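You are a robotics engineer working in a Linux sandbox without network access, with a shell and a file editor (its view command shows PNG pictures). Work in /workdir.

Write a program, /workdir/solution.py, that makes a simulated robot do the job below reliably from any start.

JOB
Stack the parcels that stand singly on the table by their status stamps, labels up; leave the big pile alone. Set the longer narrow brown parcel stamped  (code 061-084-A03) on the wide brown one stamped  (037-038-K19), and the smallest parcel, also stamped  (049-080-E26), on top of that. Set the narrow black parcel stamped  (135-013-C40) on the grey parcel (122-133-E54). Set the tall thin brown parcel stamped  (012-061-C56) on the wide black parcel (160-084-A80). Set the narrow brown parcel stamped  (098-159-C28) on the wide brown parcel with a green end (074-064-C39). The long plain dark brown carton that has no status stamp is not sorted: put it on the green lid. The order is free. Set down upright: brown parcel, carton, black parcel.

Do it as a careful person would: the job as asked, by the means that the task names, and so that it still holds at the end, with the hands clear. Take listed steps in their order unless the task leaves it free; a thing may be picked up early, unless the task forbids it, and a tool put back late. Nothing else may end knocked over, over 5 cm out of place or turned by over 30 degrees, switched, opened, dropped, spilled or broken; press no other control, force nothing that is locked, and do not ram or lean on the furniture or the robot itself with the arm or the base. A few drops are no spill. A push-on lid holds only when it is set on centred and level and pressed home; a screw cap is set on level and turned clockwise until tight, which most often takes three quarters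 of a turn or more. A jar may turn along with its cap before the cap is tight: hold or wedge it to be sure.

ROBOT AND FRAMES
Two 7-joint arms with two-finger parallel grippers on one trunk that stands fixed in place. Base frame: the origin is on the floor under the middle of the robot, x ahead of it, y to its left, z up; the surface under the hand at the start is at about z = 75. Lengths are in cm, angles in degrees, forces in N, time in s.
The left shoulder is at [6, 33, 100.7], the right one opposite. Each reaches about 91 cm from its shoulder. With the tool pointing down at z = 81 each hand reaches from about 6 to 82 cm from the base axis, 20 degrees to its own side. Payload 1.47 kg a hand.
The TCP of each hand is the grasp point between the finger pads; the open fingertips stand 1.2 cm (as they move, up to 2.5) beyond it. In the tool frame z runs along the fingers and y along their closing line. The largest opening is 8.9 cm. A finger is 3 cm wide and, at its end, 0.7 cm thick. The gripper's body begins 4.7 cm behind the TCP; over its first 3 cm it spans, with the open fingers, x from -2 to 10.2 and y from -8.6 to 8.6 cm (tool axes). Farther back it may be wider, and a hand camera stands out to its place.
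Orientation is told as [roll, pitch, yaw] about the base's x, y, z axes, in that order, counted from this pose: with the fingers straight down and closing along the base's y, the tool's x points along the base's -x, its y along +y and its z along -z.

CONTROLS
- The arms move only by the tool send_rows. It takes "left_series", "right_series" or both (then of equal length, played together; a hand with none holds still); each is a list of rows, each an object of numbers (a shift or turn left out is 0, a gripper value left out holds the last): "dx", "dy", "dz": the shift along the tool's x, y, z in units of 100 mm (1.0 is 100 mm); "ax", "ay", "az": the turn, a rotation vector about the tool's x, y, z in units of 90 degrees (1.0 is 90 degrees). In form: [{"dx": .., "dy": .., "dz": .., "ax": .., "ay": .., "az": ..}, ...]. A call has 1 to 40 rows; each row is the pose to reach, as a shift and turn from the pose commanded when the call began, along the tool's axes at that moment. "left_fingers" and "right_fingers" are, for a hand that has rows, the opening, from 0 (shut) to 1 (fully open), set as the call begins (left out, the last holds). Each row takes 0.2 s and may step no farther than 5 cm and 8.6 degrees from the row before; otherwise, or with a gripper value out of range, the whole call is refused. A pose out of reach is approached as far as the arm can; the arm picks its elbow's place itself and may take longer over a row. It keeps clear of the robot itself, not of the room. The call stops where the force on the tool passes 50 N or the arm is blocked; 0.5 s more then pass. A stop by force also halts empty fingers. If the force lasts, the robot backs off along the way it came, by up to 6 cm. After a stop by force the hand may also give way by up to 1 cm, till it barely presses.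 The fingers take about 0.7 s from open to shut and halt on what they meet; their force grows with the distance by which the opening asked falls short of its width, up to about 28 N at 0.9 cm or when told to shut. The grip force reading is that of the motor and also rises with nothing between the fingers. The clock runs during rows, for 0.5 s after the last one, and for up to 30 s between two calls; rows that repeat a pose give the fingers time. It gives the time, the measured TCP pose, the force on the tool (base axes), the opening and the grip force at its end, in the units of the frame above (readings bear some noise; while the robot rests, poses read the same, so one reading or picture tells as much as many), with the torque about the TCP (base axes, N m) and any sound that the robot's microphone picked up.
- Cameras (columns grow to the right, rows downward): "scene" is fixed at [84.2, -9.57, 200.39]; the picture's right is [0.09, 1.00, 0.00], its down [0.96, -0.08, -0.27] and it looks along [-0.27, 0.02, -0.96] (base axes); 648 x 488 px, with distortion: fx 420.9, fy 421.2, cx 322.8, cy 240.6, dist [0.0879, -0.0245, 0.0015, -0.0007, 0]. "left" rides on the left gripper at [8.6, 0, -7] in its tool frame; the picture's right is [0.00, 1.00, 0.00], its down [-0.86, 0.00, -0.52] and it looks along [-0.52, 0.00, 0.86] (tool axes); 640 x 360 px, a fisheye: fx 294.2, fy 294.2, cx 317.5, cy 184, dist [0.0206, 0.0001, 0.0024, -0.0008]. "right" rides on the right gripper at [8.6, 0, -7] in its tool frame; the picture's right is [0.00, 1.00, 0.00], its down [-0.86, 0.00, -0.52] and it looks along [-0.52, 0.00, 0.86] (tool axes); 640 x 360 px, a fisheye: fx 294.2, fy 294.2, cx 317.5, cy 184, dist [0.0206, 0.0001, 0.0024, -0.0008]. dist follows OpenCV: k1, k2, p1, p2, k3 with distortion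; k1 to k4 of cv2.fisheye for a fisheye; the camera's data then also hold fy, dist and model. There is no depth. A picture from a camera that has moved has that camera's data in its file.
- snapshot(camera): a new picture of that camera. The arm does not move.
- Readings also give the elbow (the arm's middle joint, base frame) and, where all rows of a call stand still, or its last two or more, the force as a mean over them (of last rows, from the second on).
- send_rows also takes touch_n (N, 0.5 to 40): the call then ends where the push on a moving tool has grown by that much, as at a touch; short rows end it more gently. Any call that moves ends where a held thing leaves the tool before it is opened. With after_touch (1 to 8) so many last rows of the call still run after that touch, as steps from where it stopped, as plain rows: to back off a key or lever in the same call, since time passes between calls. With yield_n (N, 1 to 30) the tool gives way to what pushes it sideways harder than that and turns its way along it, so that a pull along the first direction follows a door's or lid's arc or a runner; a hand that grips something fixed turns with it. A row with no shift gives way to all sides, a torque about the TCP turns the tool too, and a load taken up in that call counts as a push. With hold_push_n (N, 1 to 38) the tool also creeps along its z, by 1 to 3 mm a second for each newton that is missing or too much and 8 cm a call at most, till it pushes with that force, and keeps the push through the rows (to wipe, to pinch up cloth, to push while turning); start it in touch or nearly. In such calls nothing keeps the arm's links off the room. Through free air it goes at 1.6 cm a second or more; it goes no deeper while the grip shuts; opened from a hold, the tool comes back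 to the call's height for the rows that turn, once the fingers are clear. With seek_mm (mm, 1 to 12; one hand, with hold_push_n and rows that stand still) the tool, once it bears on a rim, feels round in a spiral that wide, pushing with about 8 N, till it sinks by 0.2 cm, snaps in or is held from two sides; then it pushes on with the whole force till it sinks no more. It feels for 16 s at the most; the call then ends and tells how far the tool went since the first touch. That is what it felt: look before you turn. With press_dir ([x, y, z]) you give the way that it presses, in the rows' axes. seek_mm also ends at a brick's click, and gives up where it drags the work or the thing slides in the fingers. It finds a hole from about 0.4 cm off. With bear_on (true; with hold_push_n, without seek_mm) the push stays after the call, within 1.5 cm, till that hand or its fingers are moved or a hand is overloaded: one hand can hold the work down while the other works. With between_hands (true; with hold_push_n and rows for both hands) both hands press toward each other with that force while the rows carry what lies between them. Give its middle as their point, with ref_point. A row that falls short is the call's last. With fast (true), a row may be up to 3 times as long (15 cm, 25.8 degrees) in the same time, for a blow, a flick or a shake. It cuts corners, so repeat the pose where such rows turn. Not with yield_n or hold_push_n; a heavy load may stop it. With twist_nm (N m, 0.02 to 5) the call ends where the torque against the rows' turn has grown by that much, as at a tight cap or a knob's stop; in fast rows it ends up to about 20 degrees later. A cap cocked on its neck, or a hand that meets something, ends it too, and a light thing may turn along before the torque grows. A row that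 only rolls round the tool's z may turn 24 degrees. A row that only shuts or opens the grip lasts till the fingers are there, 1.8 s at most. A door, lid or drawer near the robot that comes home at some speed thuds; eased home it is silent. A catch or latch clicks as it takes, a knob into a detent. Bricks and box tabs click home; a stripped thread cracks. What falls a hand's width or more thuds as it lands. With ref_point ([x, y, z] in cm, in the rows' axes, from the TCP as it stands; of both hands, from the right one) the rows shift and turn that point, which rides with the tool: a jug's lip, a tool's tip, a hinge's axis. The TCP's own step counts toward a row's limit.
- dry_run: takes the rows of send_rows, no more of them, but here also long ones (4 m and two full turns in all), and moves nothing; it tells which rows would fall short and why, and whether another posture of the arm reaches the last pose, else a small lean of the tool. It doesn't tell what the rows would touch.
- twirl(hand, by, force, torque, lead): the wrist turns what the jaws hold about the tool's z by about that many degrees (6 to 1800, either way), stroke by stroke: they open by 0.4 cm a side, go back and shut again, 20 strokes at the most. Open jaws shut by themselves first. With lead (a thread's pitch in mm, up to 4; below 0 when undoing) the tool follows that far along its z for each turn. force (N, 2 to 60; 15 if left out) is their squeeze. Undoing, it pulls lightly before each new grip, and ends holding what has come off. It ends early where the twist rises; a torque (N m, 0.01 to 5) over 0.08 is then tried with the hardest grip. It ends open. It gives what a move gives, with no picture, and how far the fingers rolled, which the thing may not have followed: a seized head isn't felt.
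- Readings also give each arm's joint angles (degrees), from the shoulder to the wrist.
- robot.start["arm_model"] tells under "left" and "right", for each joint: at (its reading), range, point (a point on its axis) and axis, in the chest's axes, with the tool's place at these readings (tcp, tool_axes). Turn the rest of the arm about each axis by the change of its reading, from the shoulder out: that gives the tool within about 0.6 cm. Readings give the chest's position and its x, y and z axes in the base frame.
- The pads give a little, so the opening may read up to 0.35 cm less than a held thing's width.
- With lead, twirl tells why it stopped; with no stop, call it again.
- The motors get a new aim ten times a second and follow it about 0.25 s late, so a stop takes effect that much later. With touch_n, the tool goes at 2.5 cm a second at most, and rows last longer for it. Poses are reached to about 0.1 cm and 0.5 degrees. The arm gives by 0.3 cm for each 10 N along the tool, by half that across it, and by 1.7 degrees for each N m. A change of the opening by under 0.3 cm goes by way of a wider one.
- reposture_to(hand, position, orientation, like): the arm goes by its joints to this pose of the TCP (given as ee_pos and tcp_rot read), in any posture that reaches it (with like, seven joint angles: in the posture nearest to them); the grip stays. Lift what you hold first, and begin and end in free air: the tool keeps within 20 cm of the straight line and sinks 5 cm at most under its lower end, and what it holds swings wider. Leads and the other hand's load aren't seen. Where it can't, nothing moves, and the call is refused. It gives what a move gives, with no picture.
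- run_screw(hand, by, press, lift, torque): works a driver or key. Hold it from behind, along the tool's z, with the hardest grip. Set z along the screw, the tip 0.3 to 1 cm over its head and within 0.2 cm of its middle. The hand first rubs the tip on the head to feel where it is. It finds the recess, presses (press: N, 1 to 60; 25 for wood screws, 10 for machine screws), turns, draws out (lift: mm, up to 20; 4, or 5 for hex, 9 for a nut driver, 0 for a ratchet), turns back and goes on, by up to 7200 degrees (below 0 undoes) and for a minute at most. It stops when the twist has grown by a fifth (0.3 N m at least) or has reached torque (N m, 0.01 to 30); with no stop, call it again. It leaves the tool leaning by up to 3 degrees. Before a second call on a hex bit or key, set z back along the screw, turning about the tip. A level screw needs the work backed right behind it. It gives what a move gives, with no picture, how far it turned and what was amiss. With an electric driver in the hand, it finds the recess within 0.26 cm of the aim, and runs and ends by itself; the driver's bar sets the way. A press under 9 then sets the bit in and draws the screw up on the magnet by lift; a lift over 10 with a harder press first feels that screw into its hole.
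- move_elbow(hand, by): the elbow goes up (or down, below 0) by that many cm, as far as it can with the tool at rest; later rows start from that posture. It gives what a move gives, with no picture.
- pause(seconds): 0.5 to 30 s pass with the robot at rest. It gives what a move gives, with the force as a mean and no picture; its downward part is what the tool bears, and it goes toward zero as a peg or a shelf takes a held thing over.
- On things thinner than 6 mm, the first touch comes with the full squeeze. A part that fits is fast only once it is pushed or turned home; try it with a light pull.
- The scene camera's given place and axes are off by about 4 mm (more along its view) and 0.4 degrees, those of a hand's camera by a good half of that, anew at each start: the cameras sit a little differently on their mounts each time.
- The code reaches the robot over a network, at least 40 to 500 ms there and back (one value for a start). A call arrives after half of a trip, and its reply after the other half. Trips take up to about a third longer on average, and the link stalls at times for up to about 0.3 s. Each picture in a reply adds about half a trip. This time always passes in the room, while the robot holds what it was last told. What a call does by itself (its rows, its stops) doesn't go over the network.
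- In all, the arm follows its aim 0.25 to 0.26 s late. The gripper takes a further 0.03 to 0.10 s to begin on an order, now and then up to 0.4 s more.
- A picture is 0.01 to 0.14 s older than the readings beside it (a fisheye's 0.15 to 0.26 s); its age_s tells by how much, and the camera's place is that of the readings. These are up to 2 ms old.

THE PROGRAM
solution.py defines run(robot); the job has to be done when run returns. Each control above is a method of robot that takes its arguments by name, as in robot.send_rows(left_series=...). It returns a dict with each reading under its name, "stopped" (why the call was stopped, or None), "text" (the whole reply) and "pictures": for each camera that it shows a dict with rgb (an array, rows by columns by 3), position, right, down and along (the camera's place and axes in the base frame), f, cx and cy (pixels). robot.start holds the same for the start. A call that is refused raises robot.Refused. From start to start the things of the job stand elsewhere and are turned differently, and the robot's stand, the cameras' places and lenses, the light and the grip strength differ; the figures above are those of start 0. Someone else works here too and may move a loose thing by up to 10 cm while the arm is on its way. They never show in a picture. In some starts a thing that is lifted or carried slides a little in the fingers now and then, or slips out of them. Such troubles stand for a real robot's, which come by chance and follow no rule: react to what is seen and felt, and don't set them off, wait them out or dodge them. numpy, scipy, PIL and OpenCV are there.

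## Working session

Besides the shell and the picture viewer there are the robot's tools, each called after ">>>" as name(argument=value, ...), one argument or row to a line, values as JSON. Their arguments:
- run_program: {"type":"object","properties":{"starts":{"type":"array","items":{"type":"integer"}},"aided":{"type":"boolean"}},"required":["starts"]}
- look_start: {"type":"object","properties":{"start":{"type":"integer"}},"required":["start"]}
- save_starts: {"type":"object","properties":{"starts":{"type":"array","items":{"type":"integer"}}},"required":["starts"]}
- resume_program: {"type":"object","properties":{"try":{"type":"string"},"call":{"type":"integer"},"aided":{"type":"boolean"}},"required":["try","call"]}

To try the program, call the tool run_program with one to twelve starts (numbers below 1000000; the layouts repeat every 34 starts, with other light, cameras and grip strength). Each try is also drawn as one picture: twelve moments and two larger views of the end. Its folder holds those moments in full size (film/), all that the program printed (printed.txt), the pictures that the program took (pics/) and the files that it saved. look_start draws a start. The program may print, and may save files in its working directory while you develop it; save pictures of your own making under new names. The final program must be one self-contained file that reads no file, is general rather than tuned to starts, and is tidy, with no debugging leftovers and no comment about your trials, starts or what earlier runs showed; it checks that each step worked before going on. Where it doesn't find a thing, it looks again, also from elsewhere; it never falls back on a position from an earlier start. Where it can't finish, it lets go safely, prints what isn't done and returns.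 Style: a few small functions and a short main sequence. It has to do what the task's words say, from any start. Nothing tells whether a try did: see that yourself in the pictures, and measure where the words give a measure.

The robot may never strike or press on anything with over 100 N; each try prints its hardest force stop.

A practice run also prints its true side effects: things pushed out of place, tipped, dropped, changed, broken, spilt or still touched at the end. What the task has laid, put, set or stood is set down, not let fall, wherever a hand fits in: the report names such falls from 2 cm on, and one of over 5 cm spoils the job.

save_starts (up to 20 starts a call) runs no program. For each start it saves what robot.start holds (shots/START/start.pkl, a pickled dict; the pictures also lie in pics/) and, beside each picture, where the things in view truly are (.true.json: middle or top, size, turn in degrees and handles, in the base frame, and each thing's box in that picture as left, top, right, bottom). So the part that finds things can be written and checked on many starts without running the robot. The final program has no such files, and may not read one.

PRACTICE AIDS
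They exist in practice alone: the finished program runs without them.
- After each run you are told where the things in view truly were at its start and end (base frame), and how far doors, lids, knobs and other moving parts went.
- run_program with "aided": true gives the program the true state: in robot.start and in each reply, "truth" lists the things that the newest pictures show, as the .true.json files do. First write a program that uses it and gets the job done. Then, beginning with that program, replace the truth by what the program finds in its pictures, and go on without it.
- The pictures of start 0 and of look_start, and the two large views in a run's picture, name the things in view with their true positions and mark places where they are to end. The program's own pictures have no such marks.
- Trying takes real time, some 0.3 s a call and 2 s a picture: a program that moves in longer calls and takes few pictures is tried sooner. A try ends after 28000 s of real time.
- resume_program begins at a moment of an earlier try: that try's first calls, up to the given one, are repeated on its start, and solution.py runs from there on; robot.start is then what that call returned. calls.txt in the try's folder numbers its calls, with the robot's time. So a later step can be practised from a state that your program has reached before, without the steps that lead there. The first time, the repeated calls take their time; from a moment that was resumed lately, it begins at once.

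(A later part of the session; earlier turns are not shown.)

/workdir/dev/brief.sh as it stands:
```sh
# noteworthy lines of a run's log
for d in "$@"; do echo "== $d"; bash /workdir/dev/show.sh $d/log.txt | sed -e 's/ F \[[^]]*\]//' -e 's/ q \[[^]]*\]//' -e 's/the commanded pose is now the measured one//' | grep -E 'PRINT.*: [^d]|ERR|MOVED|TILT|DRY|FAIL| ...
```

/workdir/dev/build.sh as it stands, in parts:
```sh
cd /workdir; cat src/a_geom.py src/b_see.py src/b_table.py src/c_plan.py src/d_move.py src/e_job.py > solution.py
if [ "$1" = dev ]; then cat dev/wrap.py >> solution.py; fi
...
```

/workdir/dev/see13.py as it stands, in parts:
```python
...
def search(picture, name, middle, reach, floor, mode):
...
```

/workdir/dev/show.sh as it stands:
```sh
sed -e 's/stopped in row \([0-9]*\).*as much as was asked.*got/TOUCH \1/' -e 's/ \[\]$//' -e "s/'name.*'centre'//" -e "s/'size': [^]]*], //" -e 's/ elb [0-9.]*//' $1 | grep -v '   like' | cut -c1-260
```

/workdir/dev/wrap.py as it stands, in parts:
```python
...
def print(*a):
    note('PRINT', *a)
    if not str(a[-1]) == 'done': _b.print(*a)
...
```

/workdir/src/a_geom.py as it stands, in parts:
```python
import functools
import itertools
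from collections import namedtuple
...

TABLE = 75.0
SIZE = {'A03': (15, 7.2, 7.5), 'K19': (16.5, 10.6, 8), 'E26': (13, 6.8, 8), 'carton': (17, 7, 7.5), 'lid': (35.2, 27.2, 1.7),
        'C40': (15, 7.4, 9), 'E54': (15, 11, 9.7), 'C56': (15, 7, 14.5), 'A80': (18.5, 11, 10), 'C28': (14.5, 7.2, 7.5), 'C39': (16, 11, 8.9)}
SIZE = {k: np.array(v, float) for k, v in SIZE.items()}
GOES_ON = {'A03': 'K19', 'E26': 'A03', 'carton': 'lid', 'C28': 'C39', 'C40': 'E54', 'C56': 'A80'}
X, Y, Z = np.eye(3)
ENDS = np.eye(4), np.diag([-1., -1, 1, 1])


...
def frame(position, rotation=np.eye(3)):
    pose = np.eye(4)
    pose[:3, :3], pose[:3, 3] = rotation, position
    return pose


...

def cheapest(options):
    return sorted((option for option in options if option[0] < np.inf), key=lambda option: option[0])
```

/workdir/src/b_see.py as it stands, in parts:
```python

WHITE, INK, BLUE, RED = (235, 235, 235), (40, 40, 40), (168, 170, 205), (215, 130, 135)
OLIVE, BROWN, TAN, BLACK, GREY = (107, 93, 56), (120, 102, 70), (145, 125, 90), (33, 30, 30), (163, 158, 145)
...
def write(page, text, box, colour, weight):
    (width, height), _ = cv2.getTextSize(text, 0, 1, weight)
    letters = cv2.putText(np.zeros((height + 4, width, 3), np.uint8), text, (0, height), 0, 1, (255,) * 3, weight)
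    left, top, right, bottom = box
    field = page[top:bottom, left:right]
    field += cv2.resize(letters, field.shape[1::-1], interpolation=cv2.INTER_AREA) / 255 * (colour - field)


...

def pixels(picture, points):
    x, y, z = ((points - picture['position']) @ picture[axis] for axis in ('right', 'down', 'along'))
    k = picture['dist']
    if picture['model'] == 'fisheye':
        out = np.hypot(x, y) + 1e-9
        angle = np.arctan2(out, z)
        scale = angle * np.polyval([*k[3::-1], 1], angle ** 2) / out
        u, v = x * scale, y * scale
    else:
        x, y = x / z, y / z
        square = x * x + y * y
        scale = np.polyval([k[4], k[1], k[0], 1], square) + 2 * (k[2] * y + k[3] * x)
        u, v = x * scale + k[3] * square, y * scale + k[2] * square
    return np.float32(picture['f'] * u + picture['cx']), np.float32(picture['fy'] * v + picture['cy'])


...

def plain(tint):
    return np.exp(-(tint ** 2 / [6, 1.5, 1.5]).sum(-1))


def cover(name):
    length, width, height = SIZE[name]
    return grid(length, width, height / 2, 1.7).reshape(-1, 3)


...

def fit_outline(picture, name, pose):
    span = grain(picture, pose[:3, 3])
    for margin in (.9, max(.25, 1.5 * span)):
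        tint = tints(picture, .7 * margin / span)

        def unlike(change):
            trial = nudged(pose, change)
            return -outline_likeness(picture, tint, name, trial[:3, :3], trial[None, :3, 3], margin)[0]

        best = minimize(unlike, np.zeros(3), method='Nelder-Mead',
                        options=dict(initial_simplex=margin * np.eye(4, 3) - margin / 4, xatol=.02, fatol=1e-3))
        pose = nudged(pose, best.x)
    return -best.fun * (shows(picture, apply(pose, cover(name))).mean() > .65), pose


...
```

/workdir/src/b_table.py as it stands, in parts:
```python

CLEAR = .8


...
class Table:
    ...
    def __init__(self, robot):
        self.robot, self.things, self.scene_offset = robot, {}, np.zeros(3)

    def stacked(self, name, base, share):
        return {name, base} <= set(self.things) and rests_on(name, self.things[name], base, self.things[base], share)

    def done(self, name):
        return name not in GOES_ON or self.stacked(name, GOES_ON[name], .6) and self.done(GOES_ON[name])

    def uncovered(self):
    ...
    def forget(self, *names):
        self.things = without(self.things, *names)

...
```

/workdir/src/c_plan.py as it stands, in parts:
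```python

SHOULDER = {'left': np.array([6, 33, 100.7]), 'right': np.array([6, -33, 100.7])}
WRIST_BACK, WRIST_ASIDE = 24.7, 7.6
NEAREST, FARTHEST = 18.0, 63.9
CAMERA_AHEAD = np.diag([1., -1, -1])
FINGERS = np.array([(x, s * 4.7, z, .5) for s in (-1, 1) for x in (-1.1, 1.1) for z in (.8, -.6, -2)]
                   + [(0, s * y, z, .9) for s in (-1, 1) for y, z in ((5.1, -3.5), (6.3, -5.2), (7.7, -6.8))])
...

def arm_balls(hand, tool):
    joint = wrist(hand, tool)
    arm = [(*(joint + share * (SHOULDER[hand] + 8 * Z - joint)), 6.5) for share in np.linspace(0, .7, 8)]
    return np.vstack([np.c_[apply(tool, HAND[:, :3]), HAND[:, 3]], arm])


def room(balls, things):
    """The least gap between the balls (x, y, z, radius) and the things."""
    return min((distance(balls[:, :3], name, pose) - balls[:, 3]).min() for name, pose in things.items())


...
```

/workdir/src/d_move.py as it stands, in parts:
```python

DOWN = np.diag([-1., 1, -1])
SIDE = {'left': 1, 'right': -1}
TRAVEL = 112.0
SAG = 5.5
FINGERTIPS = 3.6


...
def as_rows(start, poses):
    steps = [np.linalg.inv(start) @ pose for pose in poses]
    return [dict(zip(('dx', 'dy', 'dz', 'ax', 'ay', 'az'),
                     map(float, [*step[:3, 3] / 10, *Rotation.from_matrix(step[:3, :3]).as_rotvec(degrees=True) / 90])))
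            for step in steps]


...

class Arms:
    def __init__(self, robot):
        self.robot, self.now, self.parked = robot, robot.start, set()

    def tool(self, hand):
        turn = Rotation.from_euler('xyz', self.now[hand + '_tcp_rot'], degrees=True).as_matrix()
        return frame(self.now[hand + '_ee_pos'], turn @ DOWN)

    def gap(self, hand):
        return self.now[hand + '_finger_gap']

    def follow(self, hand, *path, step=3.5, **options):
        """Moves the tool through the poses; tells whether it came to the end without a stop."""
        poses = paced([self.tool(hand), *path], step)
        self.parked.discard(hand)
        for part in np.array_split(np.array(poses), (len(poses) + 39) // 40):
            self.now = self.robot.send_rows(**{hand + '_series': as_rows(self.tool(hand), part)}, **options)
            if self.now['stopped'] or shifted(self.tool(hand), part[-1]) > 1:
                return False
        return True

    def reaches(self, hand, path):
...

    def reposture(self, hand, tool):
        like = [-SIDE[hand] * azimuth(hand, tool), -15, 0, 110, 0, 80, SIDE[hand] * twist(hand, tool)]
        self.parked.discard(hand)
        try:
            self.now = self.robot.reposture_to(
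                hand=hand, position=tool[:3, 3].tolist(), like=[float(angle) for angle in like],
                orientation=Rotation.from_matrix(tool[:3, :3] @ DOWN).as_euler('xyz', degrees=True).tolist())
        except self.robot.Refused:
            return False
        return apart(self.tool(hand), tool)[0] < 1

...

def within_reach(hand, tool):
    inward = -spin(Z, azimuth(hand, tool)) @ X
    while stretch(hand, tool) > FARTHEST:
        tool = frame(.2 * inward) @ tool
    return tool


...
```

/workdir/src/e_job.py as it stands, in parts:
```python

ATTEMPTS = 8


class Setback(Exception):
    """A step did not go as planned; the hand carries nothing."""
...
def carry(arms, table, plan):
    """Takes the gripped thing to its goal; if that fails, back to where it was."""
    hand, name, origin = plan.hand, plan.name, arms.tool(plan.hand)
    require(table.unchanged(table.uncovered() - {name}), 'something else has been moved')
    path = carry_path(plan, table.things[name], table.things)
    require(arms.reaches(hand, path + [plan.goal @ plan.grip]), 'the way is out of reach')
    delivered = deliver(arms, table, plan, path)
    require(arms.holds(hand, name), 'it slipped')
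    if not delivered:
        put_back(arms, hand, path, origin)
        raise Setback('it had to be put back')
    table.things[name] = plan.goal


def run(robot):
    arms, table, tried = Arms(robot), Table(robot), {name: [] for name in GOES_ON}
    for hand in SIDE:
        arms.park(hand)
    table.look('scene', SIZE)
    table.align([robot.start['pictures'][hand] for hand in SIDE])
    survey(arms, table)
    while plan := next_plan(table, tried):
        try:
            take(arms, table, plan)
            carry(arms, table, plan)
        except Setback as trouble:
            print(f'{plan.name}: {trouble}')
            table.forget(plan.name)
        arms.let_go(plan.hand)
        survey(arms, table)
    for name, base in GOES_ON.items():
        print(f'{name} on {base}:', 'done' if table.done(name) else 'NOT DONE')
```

>>> run_program(
  starts=[138,139,140,141,142,143,144,145,146,147,148,217],
  aided=true,
)

```text
start 138: the program ran to its end; ended at 309 s after 138 calls; force stops 0; side effects: none; picture: runs/016_start138/film.png
truly, at the start (base frame, cm): parcel middle [48.3, -13.0, 78.7], turned 0.0 degrees; parcel middle [76.2, 2.5, 79.0], turned 71.0 degrees; parcel middle [26.5, 15.3, 79.0], turned -169.0 degrees; small carton middle [40.0, -46.1, 78.7], turned -162.0 degrees; storage bin lid middle [78.0, -28.9, 75.8], turned 81.0 degrees; parcel middle [30.9, -23.7, 79.5], turned 114.0 degrees; parcel middle [49.2, -26.0, 79.8], turned 179.0 degrees; parcel middle [28.3, -3.4, 82.2], turned 59.0 degrees; parcel middle [57.8, 8.3, 80.0], turned -88.0 degrees; parcel middle [34.7, 31.6, 78.7], turned -123.0 degrees; parcel middle [53.3, 30.0, 79.4], turned -116.0 degrees
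truly, at the end (base frame, cm): parcel middle [75.8, 2.4, 86.7], turned 57.0 degrees; parcel middle [76.2, 2.5, 79.0], turned 71.0 degrees; parcel middle [75.2, 2.4, 94.5], turned -123.0 degrees; small carton middle [77.5, -28.9, 80.4], turned 171.0 degrees; storage bin lid middle [78.0, -28.9, 75.8], turned 81.0 degrees; parcel middle [49.0, -26.2, 89.2], turned 179.0 degrees; parcel middle [49.2, -26.0, 79.8], turned 179.0 degrees; parcel middle [57.3, 8.5, 92.2], turned 92.0 degrees; parcel middle [57.8, 8.3, 80.0], turned -88.0 degrees; parcel middle [52.9, 29.2, 87.6], turned -115.0 degrees; parcel middle [53.3, 30.0, 79.4], turned -116.0 degrees

start 139: the program ran to its end; ended at 293 s after 120 calls; force stops 0; side effects: none; picture: runs/016_start139/film.png
truly, at the start (base frame, cm): parcel middle [55.4, -14.3, 78.7], turned -46.0 degrees; parcel middle [83.9, -0.3, 79.0], turned -158.0 degrees; parcel middle [37.3, 12.5, 79.0], turned 134.0 degrees; small carton middle [30.6, -41.1, 78.7], turned -113.0 degrees; storage bin lid middle [91.4, -34.7, 75.8], turned 13.0 degrees; parcel middle [30.3, -19.9, 79.5], turned -173.0 degrees; parcel middle [58.5, -44.0, 79.8], turned 124.0 degrees; parcel middle [36.4, -4.2, 82.2], turned 9.0 degrees; parcel middle [61.3, 5.2, 80.0], turned -165.0 degrees; parcel middle [38.6, 35.7, 78.7], turned 33.0 degrees; parcel middle [60.0, 22.0, 79.4], turned 0.0 degrees
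truly, at the end (base frame, cm): parcel middle [84.9, 0.0, 86.7], turned -159.0 degrees; parcel middle [83.9, -0.3, 79.0], turned -158.0 degrees; parcel middle [85.3, -0.1, 94.5], turned -158.0 degrees; small carton middle [91.7, -35.1, 80.4], turned -2.0 degrees; storage bin lid middle [91.4, -34.7, 75.8], turned 13.0 degrees; parcel middle [58.6, -44.2, 89.2], turned 123.0 degrees; parcel middle [58.5, -44.0, 79.8], turned 124.0 degrees; parcel middle [62.0, 5.5, 92.2], turned 14.0 degrees; parcel middle [61.3, 5.2, 80.0], turned -165.0 degrees; parcel middle [60.3, 22.2, 87.6], turned -1.0 degrees; parcel middle [60.0, 22.0, 79.4], turned 0.0 degrees

start 140: the program ran to its end; ended at 297 s after 139 calls; force stops 0; side effects: none; picture: runs/016_start140/film.png
truly, at the start (base frame, cm): parcel middle [49.3, -18.0, 78.7], turned 0.0 degrees; parcel middle [77.9, -4.0, 79.0], turned 173.0 degrees; parcel middle [31.4, 15.5, 79.0], turned -139.0 degrees; small carton middle [31.2, -55.3, 78.7], turned -175.0 degrees; storage bin lid middle [79.3, -43.4, 75.8], turned -84.0 degrees; parcel middle [30.1, -24.8, 79.5], turned 58.0 degrees; parcel middle [49.3, -33.7, 79.8], turned 82.0 degrees; parcel middle [28.2, -6.2, 82.2], turned 169.0 degrees; parcel middle [51.4, 2.5, 80.0], turned -108.0 degrees; parcel middle [33.0, 33.0, 78.7], turned 4.0 degrees; parcel middle [52.3, 22.0, 79.4], turned 0.0 degrees
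truly, at the end (base frame, cm): parcel middle [77.8, -3.8, 86.7], turned 174.0 degrees; parcel middle [77.9, -4.0, 79.0], turned 173.0 degrees; parcel middle [77.5, -3.9, 94.5], turned 174.0 degrees; small carton middle [79.2, -43.0, 80.4], turned -172.0 degrees; storage bin lid middle [79.3, -43.4, 75.8], turned -84.0 degrees; parcel middle [49.3, -33.5, 89.2], turned 83.0 degrees; parcel middle [49.3, -33.7, 79.8], turned 82.0 degrees; parcel middle [51.5, 2.6, 92.2], turned -107.0 degrees; parcel middle [51.4, 2.5, 80.0], turned -108.0 degrees; parcel middle [52.5, 22.0, 87.6], turned 1.0 degrees; parcel middle [52.3, 22.0, 79.4], turned 0.0 degrees
C40: it slipped

start 141: the program ran to its end; ended at 450 s after 193 calls; force stops 0; side effects: none; picture: runs/016_start141/film.png
truly, at the start (base frame, cm): parcel middle [64.8, -3.0, 78.7], turned 0.0 degrees; parcel middle [88.7, 14.1, 79.0], turned 150.0 degrees; parcel middle [36.4, 24.8, 79.0], turned -11.0 degrees; small carton middle [39.9, -36.6, 78.7], turned -18.0 degrees; storage bin lid middle [92.2, -21.0, 75.8], turned -6.0 degrees; parcel middle [38.7, -5.6, 79.5], turned 148.0 degrees; parcel middle [64.5, -18.0, 79.8], turned 137.0 degrees; parcel middle [48.5, 10.1, 82.2], turned -22.0 degrees; parcel middle [67.8, 16.0, 80.0], turned 0.0 degrees; parcel middle [43.9, 38.0, 78.7], turned -91.0 degrees; parcel middle [67.3, 31.7, 79.4], turned -11.0 degrees
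truly, at the end (base frame, cm): parcel middle [89.1, 14.1, 86.7], turned -30.0 degrees; parcel middle [88.7, 14.1, 79.0], turned 150.0 degrees; parcel middle [89.3, 14.3, 94.5], turned -29.0 degrees; small carton middle [89.4, -21.1, 80.4], turned 8.0 degrees; storage bin lid middle [92.2, -21.0, 75.8], turned -6.0 degrees; parcel middle [64.8, -17.9, 89.2], turned 137.0 degrees; parcel middle [64.5, -18.0, 79.8], turned 137.0 degrees; parcel middle [67.7, 16.0, 92.2], turned 0.0 degrees; parcel middle [67.8, 16.0, 80.0], turned 0.0 degrees; parcel middle [67.5, 31.9, 87.6], turned 170.0 degrees; parcel middle [67.3, 31.7, 79.4], turned -11.0 degrees
A03: it slipped
E26: it slipped
carton: it has been moved

start 142: the program ran to its end; ended at 320 s after 136 calls; force stops 0; side effects: none; picture: runs/016_start142/film.png
truly, at the start (base frame, cm): parcel middle [47.6, -13.0, 78.7], turned 0.0 degrees; parcel middle [75.7, 6.2, 79.0], turned 125.0 degrees; parcel middle [29.4, 16.4, 79.0], turned -11.0 degrees; small carton middle [43.3, -46.2, 78.7], turned 162.0 degrees; storage bin lid middle [87.6, -33.7, 75.8], turned 174.0 degrees; parcel middle [31.9, -25.0, 79.5], turned 90.0 degrees; parcel middle [47.6, -33.0, 79.8], turned 0.0 degrees; parcel middle [25.9, 1.4, 82.2], turned -68.0 degrees; parcel middle [49.3, 9.0, 80.0], turned 129.0 degrees; parcel middle [29.7, 29.8, 78.7], turned -27.0 degrees; parcel middle [50.6, 27.0, 79.4], turned 0.0 degrees
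truly, at the end (base frame, cm): parcel middle [75.7, 6.3, 86.7], turned -54.0 degrees; parcel middle [75.7, 6.2, 79.0], turned 125.0 degrees; parcel middle [75.9, 6.3, 94.5], turned 126.0 degrees; small carton middle [84.8, -33.6, 80.4], turned -171.0 degrees; storage bin lid middle [87.6, -33.7, 75.8], turned 174.0 degrees; parcel middle [47.7, -33.0, 89.2], turned 0.0 degrees; parcel middle [47.6, -33.0, 79.8], turned 0.0 degrees; parcel middle [49.3, 8.9, 92.2], turned -51.0 degrees; parcel middle [49.3, 9.0, 80.0], turned 129.0 degrees; parcel middle [50.9, 27.2, 87.6], turned -179.0 degrees; parcel middle [50.6, 27.0, 79.4], turned 0.0 degrees
carton: it slipped

start 143: the program ran to its end; ended at 292 s after 118 calls; force stops 0; side effects: none; picture: runs/016_start143/film.png
truly, at the start (base frame, cm): parcel middle [54.1, -20.3, 78.7], turned 82.0 degrees; parcel middle [79.3, -1.9, 79.0], turned -92.0 degrees; parcel middle [35.3, 5.2, 79.0], turned 99.0 degrees; small carton middle [41.5, -43.1, 78.7], turned -94.0 degrees; storage bin lid middle [85.6, -36.2, 75.8], turned -96.0 degrees; parcel middle [42.0, -23.8, 79.5], turned -72.0 degrees; parcel middle [55.4, -42.9, 79.8], turned 111.0 degrees; parcel middle [28.7, -12.3, 82.2], turned 78.0 degrees; parcel middle [59.0, -0.2, 80.0], turned -36.0 degrees; parcel middle [33.3, 29.5, 78.7], turned -143.0 degrees; parcel middle [57.8, 25.7, 79.4], turned 77.0 degrees
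truly, at the end (base frame, cm): parcel middle [79.6, -2.4, 86.7], turned 144.0 degrees; parcel middle [79.3, -1.9, 79.0], turned -92.0 degrees; parcel middle [79.9, -3.1, 94.5], turned 144.0 degrees; small carton middle [85.9, -36.6, 80.4], turned 174.0 degrees; storage bin lid middle [85.6, -36.2, 75.8], turned -96.0 degrees; parcel middle [55.5, -43.5, 89.2], turned -70.0 degrees; parcel middle [55.4, -42.9, 79.8], turned 111.0 degrees; parcel middle [59.2, -0.5, 92.2], turned 144.0 degrees; parcel middle [59.0, -0.2, 80.0], turned -36.0 degrees; parcel middle [58.0, 25.0, 87.6], turned -104.0 degrees; parcel middle [57.8, 25.7, 79.4], turned 77.0 degrees

start 144: the program ran to its end; ended at 321 s after 140 calls; force stops 0; side effects: none; picture: runs/016_start144/film.png
truly, at the start (base frame, cm): parcel middle [53.4, -18.0, 78.7], turned 0.0 degrees; parcel middle [77.2, -4.2, 79.0], turned 125.0 degrees; parcel middle [40.1, 18.1, 79.0], turned -6.0 degrees; small carton middle [37.3, -47.2, 78.7], turned -116.0 degrees; storage bin lid middle [89.1, -44.0, 75.8], turned 69.0 degrees; parcel middle [37.9, -25.0, 79.5], turned 78.0 degrees; parcel middle [54.3, -32.9, 79.8], turned -70.0 degrees; parcel middle [34.9, -6.5, 82.2], turned 61.0 degrees; parcel middle [58.1, 1.4, 80.0], turned -75.0 degrees; parcel middle [38.4, 30.1, 78.7], turned -164.0 degrees; parcel middle [68.3, 25.2, 79.4], turned -72.0 degrees
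truly, at the end (base frame, cm): parcel middle [77.3, -4.1, 86.7], turned -38.0 degrees; parcel middle [77.2, -4.2, 79.0], turned 125.0 degrees; parcel middle [77.1, -4.0, 94.5], turned 142.0 degrees; small carton middle [85.7, -43.2, 80.4], turned 159.0 degrees; storage bin lid middle [89.1, -44.0, 75.8], turned 69.0 degrees; parcel middle [54.3, -32.5, 89.2], turned 110.0 degrees; parcel middle [54.3, -32.9, 79.8], turned -70.0 degrees; parcel middle [57.9, 1.4, 92.2], turned 105.0 degrees; parcel middle [58.1, 1.4, 80.0], turned -75.0 degrees; parcel middle [68.3, 25.5, 87.6], turned 109.0 degrees; parcel middle [68.3, 25.2, 79.4], turned -72.0 degrees
E26: it is not where it was
C40: it slipped

start 145: the program ran to its end; ended at 384 s after 179 calls; force stops 0; side effects: none; picture: runs/016_start145/film.png
truly, at the start (base frame, cm): parcel middle [57.0, -25.7, 78.7], turned 0.0 degrees; parcel middle [87.0, -10.5, 79.0], turned -11.0 degrees; parcel middle [42.8, 1.5, 79.0], turned 19.0 degrees; small carton middle [35.9, -56.2, 78.7], turned 71.0 degrees; storage bin lid middle [97.3, -57.1, 75.8], turned -70.0 degrees; parcel middle [37.9, -35.0, 79.5], turned -74.0 degrees; parcel middle [54.6, -41.4, 79.8], turned 56.0 degrees; parcel middle [33.9, -19.4, 82.2], turned 14.0 degrees; parcel middle [65.6, -4.7, 80.0], turned -156.0 degrees; parcel middle [38.1, 18.2, 78.7], turned 109.0 degrees; parcel middle [63.0, 12.1, 79.4], turned 171.0 degrees
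truly, at the end (base frame, cm): parcel middle [86.4, -10.7, 86.7], turned -11.0 degrees; parcel middle [87.0, -10.5, 79.0], turned -11.0 degrees; parcel middle [85.7, -10.5, 94.5], turned -11.0 degrees; small carton middle [90.8, -55.4, 80.4], turned -5.0 degrees; storage bin lid middle [97.3, -57.1, 75.8], turned -70.0 degrees; parcel middle [54.1, -41.7, 89.2], turned -126.0 degrees; parcel middle [54.6, -41.4, 79.8], turned 56.0 degrees; parcel middle [65.5, -4.9, 92.2], turned 25.0 degrees; parcel middle [65.6, -4.7, 80.0], turned -156.0 degrees; parcel middle [62.7, 11.9, 87.6], turned 171.0 degrees; parcel middle [63.0, 12.1, 79.4], turned 171.0 degrees; parcel middle [58.4, 55.1, 114.4], turned -123.0 degrees; parcel middle [60.9, 53.9, 105.4], turned -86.0 degrees
carton: it slipped
C40: it slipped
C56: it slipped

start 146: the program ran to its end; ended at 271 s after 119 calls; force stops 0; side effects: none; picture: runs/016_start146/film.png
truly, at the start (base frame, cm): parcel middle [54.0, -2.0, 78.7], turned 13.0 degrees; parcel middle [81.9, 7.9, 79.0], turned -140.0 degrees; parcel middle [33.6, 19.0, 79.0], turned -154.0 degrees; small carton middle [41.7, -26.2, 78.7], turned -87.0 degrees; storage bin lid middle [85.7, -28.3, 75.8], turned 108.0 degrees; parcel middle [32.9, -12.0, 79.5], turned 0.0 degrees; parcel middle [53.7, -19.4, 79.8], turned -95.0 degrees; parcel middle [34.9, 3.2, 82.2], turned -68.0 degrees; parcel middle [55.9, 11.0, 80.0], turned 0.0 degrees; parcel middle [35.7, 38.7, 78.7], turned -73.0 degrees; parcel middle [63.5, 26.7, 79.4], turned 83.0 degrees
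truly, at the end (base frame, cm): parcel middle [81.0, 8.0, 86.7], turned -8.0 degrees; parcel middle [81.9, 7.9, 79.0], turned -140.0 degrees; parcel middle [81.0, 7.6, 94.5], turned -9.0 degrees; small carton middle [84.9, -28.7, 80.4], turned -162.0 degrees; storage bin lid middle [85.7, -28.3, 75.8], turned 108.0 degrees; parcel middle [53.4, -20.1, 89.2], turned -95.0 degrees; parcel middle [53.7, -19.4, 79.8], turned -95.0 degrees; parcel middle [55.4, 10.7, 92.2], turned 0.0 degrees; parcel middle [55.9, 11.0, 80.0], turned 0.0 degrees; parcel middle [63.0, 26.0, 87.6], turned -96.0 degrees; parcel middle [63.5, 26.7, 79.4], turned 83.0 degrees

start 147: the program ran to its end; ended at 321 s after 147 calls; force stops 0; side effects: none; picture: runs/016_start147/film.png
truly, at the start (base frame, cm): parcel middle [64.8, -13.3, 78.7], turned 175.0 degrees; parcel middle [88.6, -2.0, 79.0], turned -90.0 degrees; parcel middle [41.6, 11.7, 79.0], turned 109.0 degrees; small carton middle [42.7, -51.5, 78.7], turned 0.0 degrees; storage bin lid middle [93.9, -36.0, 75.8], turned -176.0 degrees; parcel middle [49.8, -24.4, 79.5], turned 0.0 degrees; parcel middle [51.8, -39.4, 79.8], turned 0.0 degrees; parcel middle [34.9, -8.5, 82.2], turned -138.0 degrees; parcel middle [69.6, 1.0, 80.0], turned 0.0 degrees; parcel middle [39.5, 29.6, 78.7], turned -129.0 degrees; parcel middle [68.9, 20.0, 79.4], turned -174.0 degrees
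truly, at the end (base frame, cm): parcel middle [88.6, -1.8, 86.7], turned -150.0 degrees; parcel middle [88.6, -2.0, 79.0], turned -90.0 degrees; parcel middle [87.5, -2.4, 94.5], turned 30.0 degrees; small carton middle [90.7, -35.8, 80.4], turned -2.0 degrees; storage bin lid middle [93.9, -36.0, 75.8], turned -176.0 degrees; parcel middle [52.1, -39.4, 89.2], turned 0.0 degrees; parcel middle [51.8, -39.4, 79.8], turned 0.0 degrees; parcel middle [69.5, 0.9, 92.2], turned 0.0 degrees; parcel middle [69.6, 1.0, 80.0], turned 0.0 degrees; parcel middle [68.9, 20.0, 87.6], turned -174.0 degrees; parcel middle [68.9, 20.0, 79.4], turned -174.0 degrees
E26: it has been moved

start 148: the program ran to its end; ended at 453 s after 172 calls; force stops 0; side effects: none; picture: runs/016_start148/film.png
truly, at the start (base frame, cm): parcel middle [48.9, 0.0, 78.7], turned 20.0 degrees; parcel middle [79.8, 14.0, 79.0], turned -124.0 degrees; parcel middle [33.9, 22.3, 79.0], turned -104.0 degrees; small carton middle [33.4, -40.0, 78.7], turned 90.0 degrees; storage bin lid middle [84.4, -28.0, 75.8], turned -46.0 degrees; parcel middle [30.9, -17.3, 79.5], turned -94.0 degrees; parcel middle [48.9, -28.6, 79.8], turned 130.0 degrees; parcel middle [30.4, 7.9, 82.2], turned -15.0 degrees; parcel middle [50.8, 16.0, 80.0], turned 0.0 degrees; parcel middle [27.8, 40.0, 78.7], turned 0.0 degrees; parcel middle [56.3, 32.2, 79.4], turned -113.0 degrees
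truly, at the end (base frame, cm): parcel middle [79.5, 13.8, 86.7], turned 5.0 degrees; parcel middle [79.8, 14.0, 79.0], turned -124.0 degrees; parcel middle [79.1, 13.7, 94.5], turned 5.0 degrees; small carton middle [83.5, -28.6, 80.4], turned 43.0 degrees; storage bin lid middle [84.4, -28.0, 75.8], turned -46.0 degrees; parcel middle [48.3, -28.3, 89.2], turned 129.0 degrees; parcel middle [48.9, -28.6, 79.8], turned 130.0 degrees; parcel middle [50.7, 15.8, 92.2], turned -1.0 degrees; parcel middle [50.8, 16.0, 80.0], turned 0.0 degrees; parcel middle [56.5, 31.9, 87.6], turned 67.0 degrees; parcel middle [56.3, 32.2, 79.4], turned -113.0 degrees
A03: it is not where it was
E26: it slipped
C28: it slipped
C40: it slipped

start 217: the program ran to its end; ended at 389 s after 156 calls; force stops 0; side effects: none; picture: runs/016_start217/film.png
truly, at the start (base frame, cm): parcel middle [58.0, -13.4, 78.7], turned 72.0 degrees; parcel middle [89.7, 3.4, 79.0], turned 11.0 degrees; parcel middle [41.7, 18.0, 79.0], turned -51.0 degrees; small carton middle [33.0, -39.8, 78.7], turned -176.0 degrees; storage bin lid middle [88.9, -32.9, 75.8], turned 90.0 degrees; parcel middle [37.0, -15.6, 79.5], turned 0.0 degrees; parcel middle [57.2, -37.9, 79.8], turned -113.0 degrees; parcel middle [39.7, 0.9, 82.2], turned 32.0 degrees; parcel middle [66.5, 7.5, 80.0], turned 18.0 degrees; parcel middle [37.0, 31.4, 78.7], turned 0.0 degrees; parcel middle [64.3, 26.7, 79.4], turned 32.0 degrees
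truly, at the end (base frame, cm): parcel middle [89.5, 2.9, 86.7], turned -10.0 degrees; parcel middle [89.7, 3.4, 79.0], turned 11.0 degrees; parcel middle [89.3, 2.8, 94.5], turned 170.0 degrees; small carton middle [82.5, -32.9, 80.4], turned 0.0 degrees; storage bin lid middle [88.9, -32.9, 75.8], turned 90.0 degrees; parcel middle [57.0, -38.3, 89.2], turned 67.0 degrees; parcel middle [57.2, -37.9, 79.8], turned -113.0 degrees; parcel middle [66.5, 7.2, 92.2], turned 17.0 degrees; parcel middle [66.5, 7.5, 80.0], turned 18.0 degrees; parcel middle [64.4, 26.6, 87.6], turned 33.0 degrees; parcel middle [64.3, 26.7, 79.4], turned 32.0 degrees
```

```bash
cd /workdir; bash dev/brief.sh runs/016_*
```

```text
== runs/016_start138
  look scene 1.7s C40:68/0.3 C56:63/1.5!ERR carton:66/0.3 
== runs/016_start139
  look scene 18.4s C28:90/1.4!ERR C39:90/1.3!ERR C40:90/1.4!ERR C56:93/1.4!ERR E54:88/1.3!ERR 
  look scene 0.6s C40:62/1.5!ERR lid:97/0.3
== runs/016_start140
follow t215 r [43.7, -32.5, 97.27] err 5.96 0.2 gap 0.0 stopped in row 12 (right hand): the held thing left the tool;  ['heard: thud']
PRINT C40: it slipped
REFUSED FAIL it found no way there; nothing moved [ 17. -57. 116.] [-65. -15.   0. 110.   0.  80.  -0.]
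== runs/016_start141
follow t52 r [66.3, -3.1, 94.31] err 2.09 0.2 gap 0.0 stopped in row 10 (right hand): the held thing left the tool; 
PRINT A03: it slipped
follow t219 l [43.47, -24.26, 88.87] err 0.08 0.2 gap 0.0 stopped in row 6 (left hand): the held thing left the tool; 
PRINT E26: it slipped
  look right 0.5s carton:51(MOVED 3.9)/3.4!ERR
PRINT carton: it has been moved
== runs/016_start142
follow t145 r [51.38, -14.75, 88.42] err 0.51 0.4 gap 0.02 stopped in row 12 (right hand): the held thing left the tool;  ['heard: thud']
PRINT carton: it slipped
== runs/016_start143
  look scene 20.6s C39:88/0.9 E54:92/1.2 carton:71/1.3!ERR 
  look scene 1.0s C39:88/0.5 E54:92/0.4 carton:70(MOVED 2.2)/1.2 
== runs/016_start144
  look scene 21.2s C39:87/0.7 E54:93/0.8 lid:96/1.3!ERR
PRINT E26: it is not where it was
follow t233 r [37.95, -24.57, 93.93] err 8.17 0.7 gap 0.0 stopped in row 10 (right hand): the held thing left the tool; 
PRINT C40: it slipped
== runs/016_start145
  look right 0.4s carton:65/1.4!ERR
follow t167 r [35.3, -57.69, 90.64] err 4.66 0.2 gap 0.0 stopped in row 8 (right hand): the held thing left the tool; 
PRINT carton: it slipped
follow t274 r [38.12, -34.82, 93.14] err 0.19 0.3 gap 0.0 stopped in row 9 (right hand): the held thing left the tool; 
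PRINT C40: it slipped
follow t337 r [34.33, -18.9, 93.06] err 0.09 0.3 gap 0.0 stopped in row 6 (right hand): the held thing left the tool; 
PRINT C56: it slipped
== runs/016_start146
  look scene 20.0s C28:92/1.5!ERR E26:92/1.2 lid:96/1.1
== runs/016_start147
  look left 0.1s E26:90/3.8!ERR
  look left 0.2s E26:76(MOVED 7.2)/0.3
PRINT E26: it has been moved
== runs/016_start148
PRINT A03: it is not where it was
follow t132 l [34.31, 23.96, 101.13] err 0.04 0.4 gap 0.0 stopped in row 13 (left hand): the held thing left the tool;  ['heard: thud']
PRINT E26: it slipped
follow t264 l [27.79, 39.97, 86.14] err 0.08 0.2 gap 0.02 stopped in row 6 (left hand): the held thing left the tool; 
PRINT C28: it slipped
follow t349 r [36.82, -14.52, 94.93] err 18.28 79.3 gap 0.0 stopped in row 7 (right hand): the held thing left the tool;  ['heard: thud']
PRINT C40: it slipped
== runs/016_start217
  look scene 1.2s C40:84/0.2 K19:93/0.5 carton:47(MOVED 2.0)/1.9!ERR 
  look scene 1.1s C39:90/0.4 E54:91/0.2 carton:71(MOVED 2.1)/0.2 
  look scene 1.0s C39:90/0.4 carton:44(MOVED 2.1)/2.0!ERR 
  look scene 1.0s C40:93/0.3 carton:71(MOVED 2.1)/0.2 
```

View /workdir/runs/016_start145/film.png

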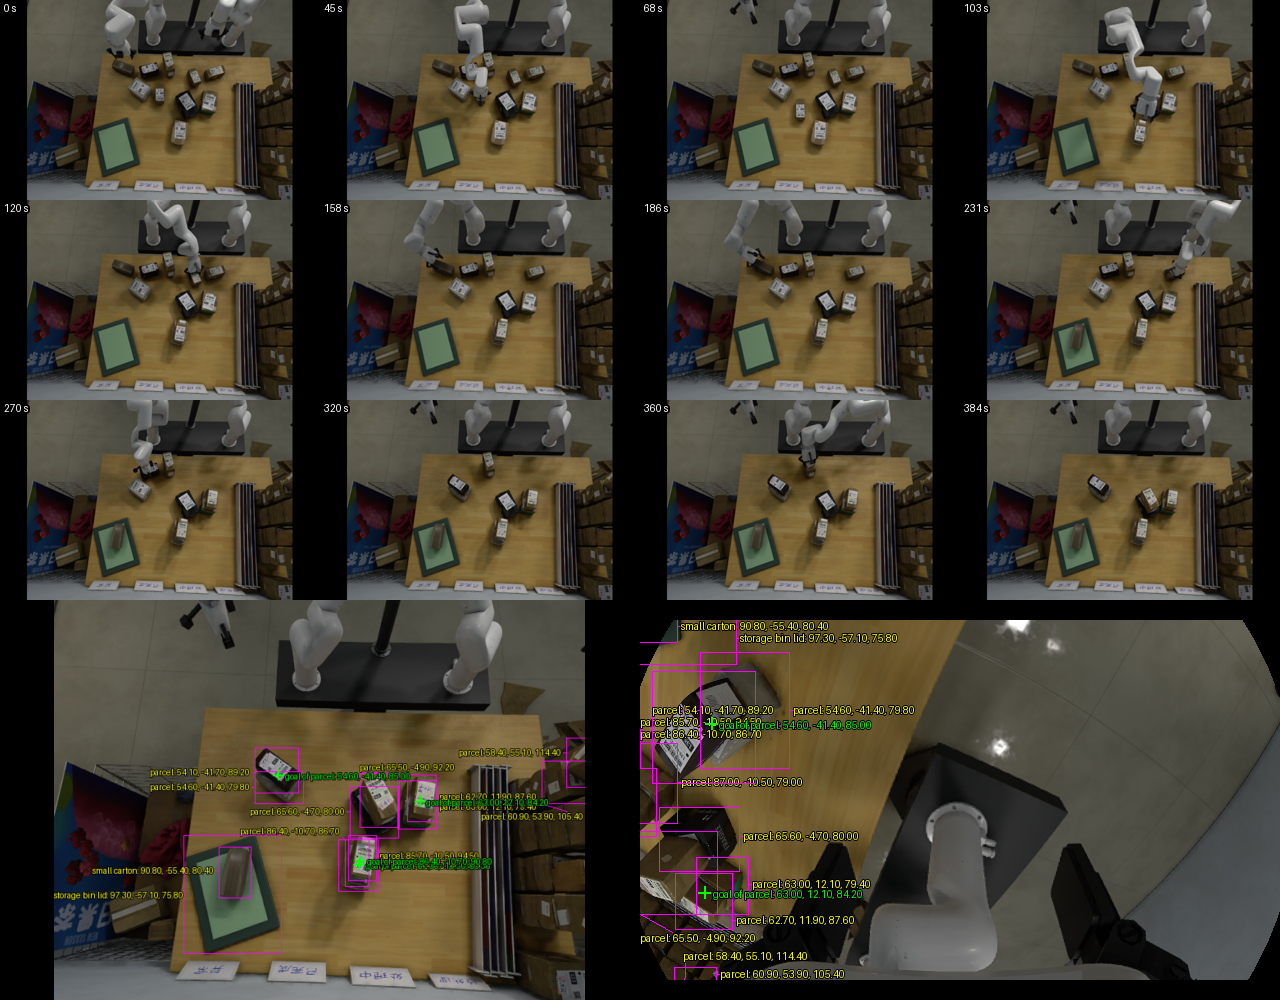

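```bash
cd /workdir; python - <<'E'
import glob,re
n=0
for d in sorted(glob.glob('runs/*/log.txt')):
    L=open(d).read().split('\n')
    for i,l in enumerate(L):
        m=re.match(r'PRINT (\w+): it slipped',l)
        if m:
            n+=1
            nxt=[x for x in L[i:] if x.startswith('PLAN '+m.group(1))]
            z=re.search(r'from \[([^\]]*)\]',nxt[0]).group(1).split() if nxt and 'from' in nxt[0] else None
            if not nxt or (z and float(z[2])>83.0) or (z and m.group(1)=='carton' and float(z[2])>80): print(d,m.group(1),L[i-1][:150],'|',nxt[:1])
print(n)
E
ls runs | wc -l; ls runs/016_start145; cat runs/016_start145/printed.txt
```

```text
runs/009_start46/log.txt E26 follow t134 l [67.33, -1.22, 92.51] err 0.97 1.4 F [-1.0, 0.9, 0.9] gap 0.0 q [36, 32, -8, 90, 5, 34, -1] stopped in row 9 (left hand): the held thing | ['PLAN E26 A03 left cost 2.8 lean -22 [1.5 0.  1.2] from [32.  36.3 86.5] to [79.5 13.7 94.5]']
runs/012_start103/log.txt C56 follow t277 r [41.72, -11.59, 103.18] err 0.14 0.3 F [0.4, 0.4, -1.1] gap 0.0 q [36, -12, -5, 119, -1, 73, 28] stopped in row 9 (right hand): the held | []
runs/012_start79/log.txt carton follow t360 r [54.97, -46.96, 95.57] err 16.02 0.3 F [-0.8, -1.0, -0.3] gap 0.0 q [-24, -7, 7, 139, 32, 19, -44] stopped in row 9 (right hand): the he | []
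38
98
calls.txt
film
film.png
log.txt
pics
printed.txt
solution.py
truths.json
carton: it slipped
C40: it slipped
C56: it slipped
```

```bash
cd /workdir; cp -r src src_016; python - <<'E'
def edit(path, pairs):
    s=open(path).read()
    for old,new in pairs:
        assert s.count(old)==1,(path,old,s.count(old))
        s=s.replace(old,new)
    open(path,'w').write(s)

edit('src/a_geom.py',[
("import functools\n",'''"""Stacks the single parcels by their labels and puts the plain carton on the green lid.

The things are found by fitting drawings of their tops (for the carton: its outline) to the pictures.
One thing at a time is gripped from above, carried low and set down by touch; a new look at the table
then tells whether that worked and what is left to do. Lengths are in cm, poses are 4 x 4 matrices.
"""
import functools
'''),
("""TABLE = 75.0
SIZE = {'A03': (15, 7.2, 7.5), 'K19': (16.5, 10.6, 8), 'E26': (13, 6.8, 8), 'carton': (17, 7, 7.5), 'lid': (35.2, 27.2, 1.7),
        'C40': (15, 7.4, 9), 'E54': (15, 11, 9.7), 'C56': (15, 7, 14.5), 'A80': (18.5, 11, 10), 'C28': (14.5, 7.2, 7.5), 'C39': (16, 11, 8.9)}
SIZE = {k: np.array(v, float) for k, v in SIZE.items()}
GOES_ON = {'A03': 'K19', 'E26': 'A03', 'carton': 'lid', 'C28': 'C39', 'C40': 'E54', 'C56': 'A80'}
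X, Y, Z = np.eye(3)
ENDS = np.eye(4), np.diag([-1., -1, 1, 1])
""","""# ---- The things (parcels go by the ends of their codes) and their geometry ----

GOES_ON = {'A03': 'K19', 'E26': 'A03', 'carton': 'lid', 'C28': 'C39', 'C40': 'E54', 'C56': 'A80'}
SIZE = {name: np.array(size, float) for name, size in {
    'A03': (15, 7.2, 7.5), 'E26': (13, 6.8, 8), 'K19': (16.5, 10.6, 8),
    'C28': (14.5, 7.2, 7.5), 'C39': (16, 11, 8.9),
    'C40': (15, 7.4, 9), 'E54': (15, 11, 9.7),
    'C56': (15, 7, 14.5), 'A80': (18.5, 11, 10),
    'carton': (17, 7, 7.5), 'lid': (35.2, 27.2, 1.7)}.items()}
TABLE = 75.0
X, Y, Z = np.eye(3)
ENDS = np.eye(4), np.diag([-1., -1, 1, 1])  # a box as it is, and turned end for end
"""),
("def cheapest(options):\n","def cheapest(options):\n    \"\"\"The options (cost, ...) that are possible, in the order of their cost.\"\"\"\n"),
])

edit('src/b_see.py',[
("WHITE, INK, BLUE, RED =","# ---- What the things look like ----\n\nWHITE, INK, BLUE, RED ="),
("def pixels(picture, points):\n","# ---- Finding things in pictures ----\n\ndef pixels(picture, points):\n    \"\"\"The columns and rows at which the picture shows points of the room.\"\"\"\n"),
("def plain(tint):\n","def plain(tint):\n    \"\"\"How like the carton's plain brown a tint is, from 0 to 1.\"\"\"\n"),
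("def cover(name):\n","def cover(name):\n    \"\"\"Points spread over a thing's top.\"\"\"\n"),
("def fit_outline(picture, name, pose):\n","def fit_outline(picture, name, pose):\n    \"\"\"Fits the box's outline to the picture; gives (likeness, pose).\"\"\"\n"),
])

edit('src/b_table.py',[
("CLEAR = .8\n","# ---- Keeping track of the table ----\n\nCLEAR = .8  # the likeness of a top that is in full view and well fitted\n"),
("""        self.robot, self.things, self.scene_offset = robot, {}, np.zeros(3)
""","""        self.robot, self.things, self.scene_offset = robot, {}, np.zeros(3)
        self.unsettled = set()  # things that have yet to be set down gently, wherever they stand
"""),
("""        return name not in GOES_ON or self.stacked(name, GOES_ON[name], .6) and self.done(GOES_ON[name])
""","""        base = GOES_ON.get(name)
        return base is None or name not in self.unsettled and self.stacked(name, base, .6) and self.done(base)
"""),
])

edit('src/c_plan.py',[
("SHOULDER = {'left'","# ---- Choosing a hand, a grip and a seat ----\n\nSHOULDER = {'left'"),
("WRIST_BACK, WRIST_ASIDE = 24.7, 7.6\n","WRIST_BACK, WRIST_ASIDE = 24.7, 7.6  # the wrist joint's place from the TCP\n"),
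("NEAREST, FARTHEST = 18.0, 63.9\n","NEAREST, FARTHEST = 18.0, 63.9  # the wrist's range from the shoulder\n"),
("CAMERA_AHEAD = np.diag([1., -1, -1])\n","CAMERA_AHEAD = np.diag([1., -1, -1])  # fingers down, the camera's side toward +x\n# The open hand as balls (x, y, z, radius) in the tool's frame.\n"),
("def arm_balls(hand, tool):\n","def arm_balls(hand, tool):\n    \"\"\"The hand and the forearm as balls in the room.\"\"\"\n"),
])

edit('src/d_move.py',[
("DOWN = np.diag([-1., 1, -1])\n","# ---- Moving the arms ----\n\nDOWN = np.diag([-1., 1, -1])  # the tool's axes at zero roll, pitch and yaw\n"),
("TRAVEL = 112.0\nSAG = 5.5\nFINGERTIPS = 3.6\n","TRAVEL = 112.0  # the height at which an empty hand travels\nSAG = 5.5  # the room left under a load\nFINGERTIPS = 3.6  # the height of the TCP over a top that keeps the fingertips clear of it\n"),
("class Arms:\n","class Arms:\n    \"\"\"Both arms, with the latest readings.\"\"\"\n\n"),
("""            self.now = self.robot.send_rows(**{hand + '_series': as_rows(self.tool(hand), part)}, **options)
""","""            try:
                self.now = self.robot.send_rows(**{hand + '_series': as_rows(self.tool(hand), part)}, **options)
            except self.robot.Refused:
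                return False
"""),
("    def reposture(self, hand, tool):\n","    def reposture(self, hand, tool):\n        \"\"\"Goes to a pose by the joints, with the elbow up; tells whether it got there.\"\"\"\n"),
("def within_reach(hand, tool):\n","def within_reach(hand, tool):\n    \"\"\"The pose, drawn in toward the shoulder as far as the arm needs.\"\"\"\n"),
])

edit('src/e_job.py',[
("ATTEMPTS = 8\n","# ---- The job ----\n\nATTEMPTS = 8  # for each thing\n"),
("""    table.things[name] = plan.goal

""","""    table.things[name] = plan.goal
    table.unsettled.discard(name)

"""),
("""            table.forget(plan.name)
""","""            table.forget(plan.name)
            table.unsettled.add(plan.name)
"""),
])
E
bash dev/build.sh dev; cat >> solution.py <<'E'

_carry, _again = carry, set()
def carry(arms, table, plan):
    _carry(arms, table, plan)
    if plan.base and plan.name not in _again:
        _again.add(plan.name); raise Setback('test: set it down once more')
E
awk '{ if (length($0)>125) n++ } END {print n" long lines"}' src/*.py; awk '{ if (length($0)>125) print FILENAME": "length($0)": "$0 }' src/*.py
```

```text
976 solution.py
11 long lines
src/b_see.py: 135:         if len(poses) < count and all(np.linalg.norm((pose - other)[:3, 3]) > 3 or pose[:3, 0] @ other[:3, 0] < .8 for other in poses):
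src/b_see.py: 140:                      for along, first, second in ((X, Y, Z), (Y, Z, X), (Z, X, Y)) for one in (first, -first) for other in (second, -second)
src/b_see.py: 128:     inner, outer, top = (middles[:, None] + spots @ turn.T for spots in (points - outward, points + outward, cover(name)[None]))
src/b_table.py: 141:         for _, name, pose in cheapest((-likeness, name, pose) for name in names for likeness, pose in sightings(picture, name, self.things)):
src/b_table.py: 131:         return all(shifted(self.things[name], before[name]) < (5 if name == 'carton' else 2) for name in self.look('scene', names))
src/c_plan.py: 126:         onward = [(min(cost + effort(hand, spot @ end @ grip, others, 10) for cost, hand, grip in sets for end in ENDS), spot)
src/c_plan.py: 137:         goals = cheapest((cost + np.linalg.norm((spot - things[name])[:2, 3]) / 40, spot @ end) for cost, spot in onward for end in ENDS)
src/d_move.py: 133:             self.follow(hand, *[within_reach(hand, raised(tool, by)) for by in np.linspace(0, TRAVEL - tool[2, 3], 8)[1:]], step=2.5)
src/d_move.py: 139:     return np.array([distance(np.c_[points[:, :2], np.full(len(points), other[2, 3])], key, other).min() for key, other in things.items()])
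src/d_move.py: 133:     poses = [frame(place, spin(Z, turn * share) @ start[:3, :3]) for place, share in zip(places, np.interp(shares, turning, (0, 1)))]
src/e_job.py: 131:         require(shifted(tool, planned) < 3.5 and room(arm_balls(hand, tool), without(table.things, name)) > 0, 'it has been moved')
```

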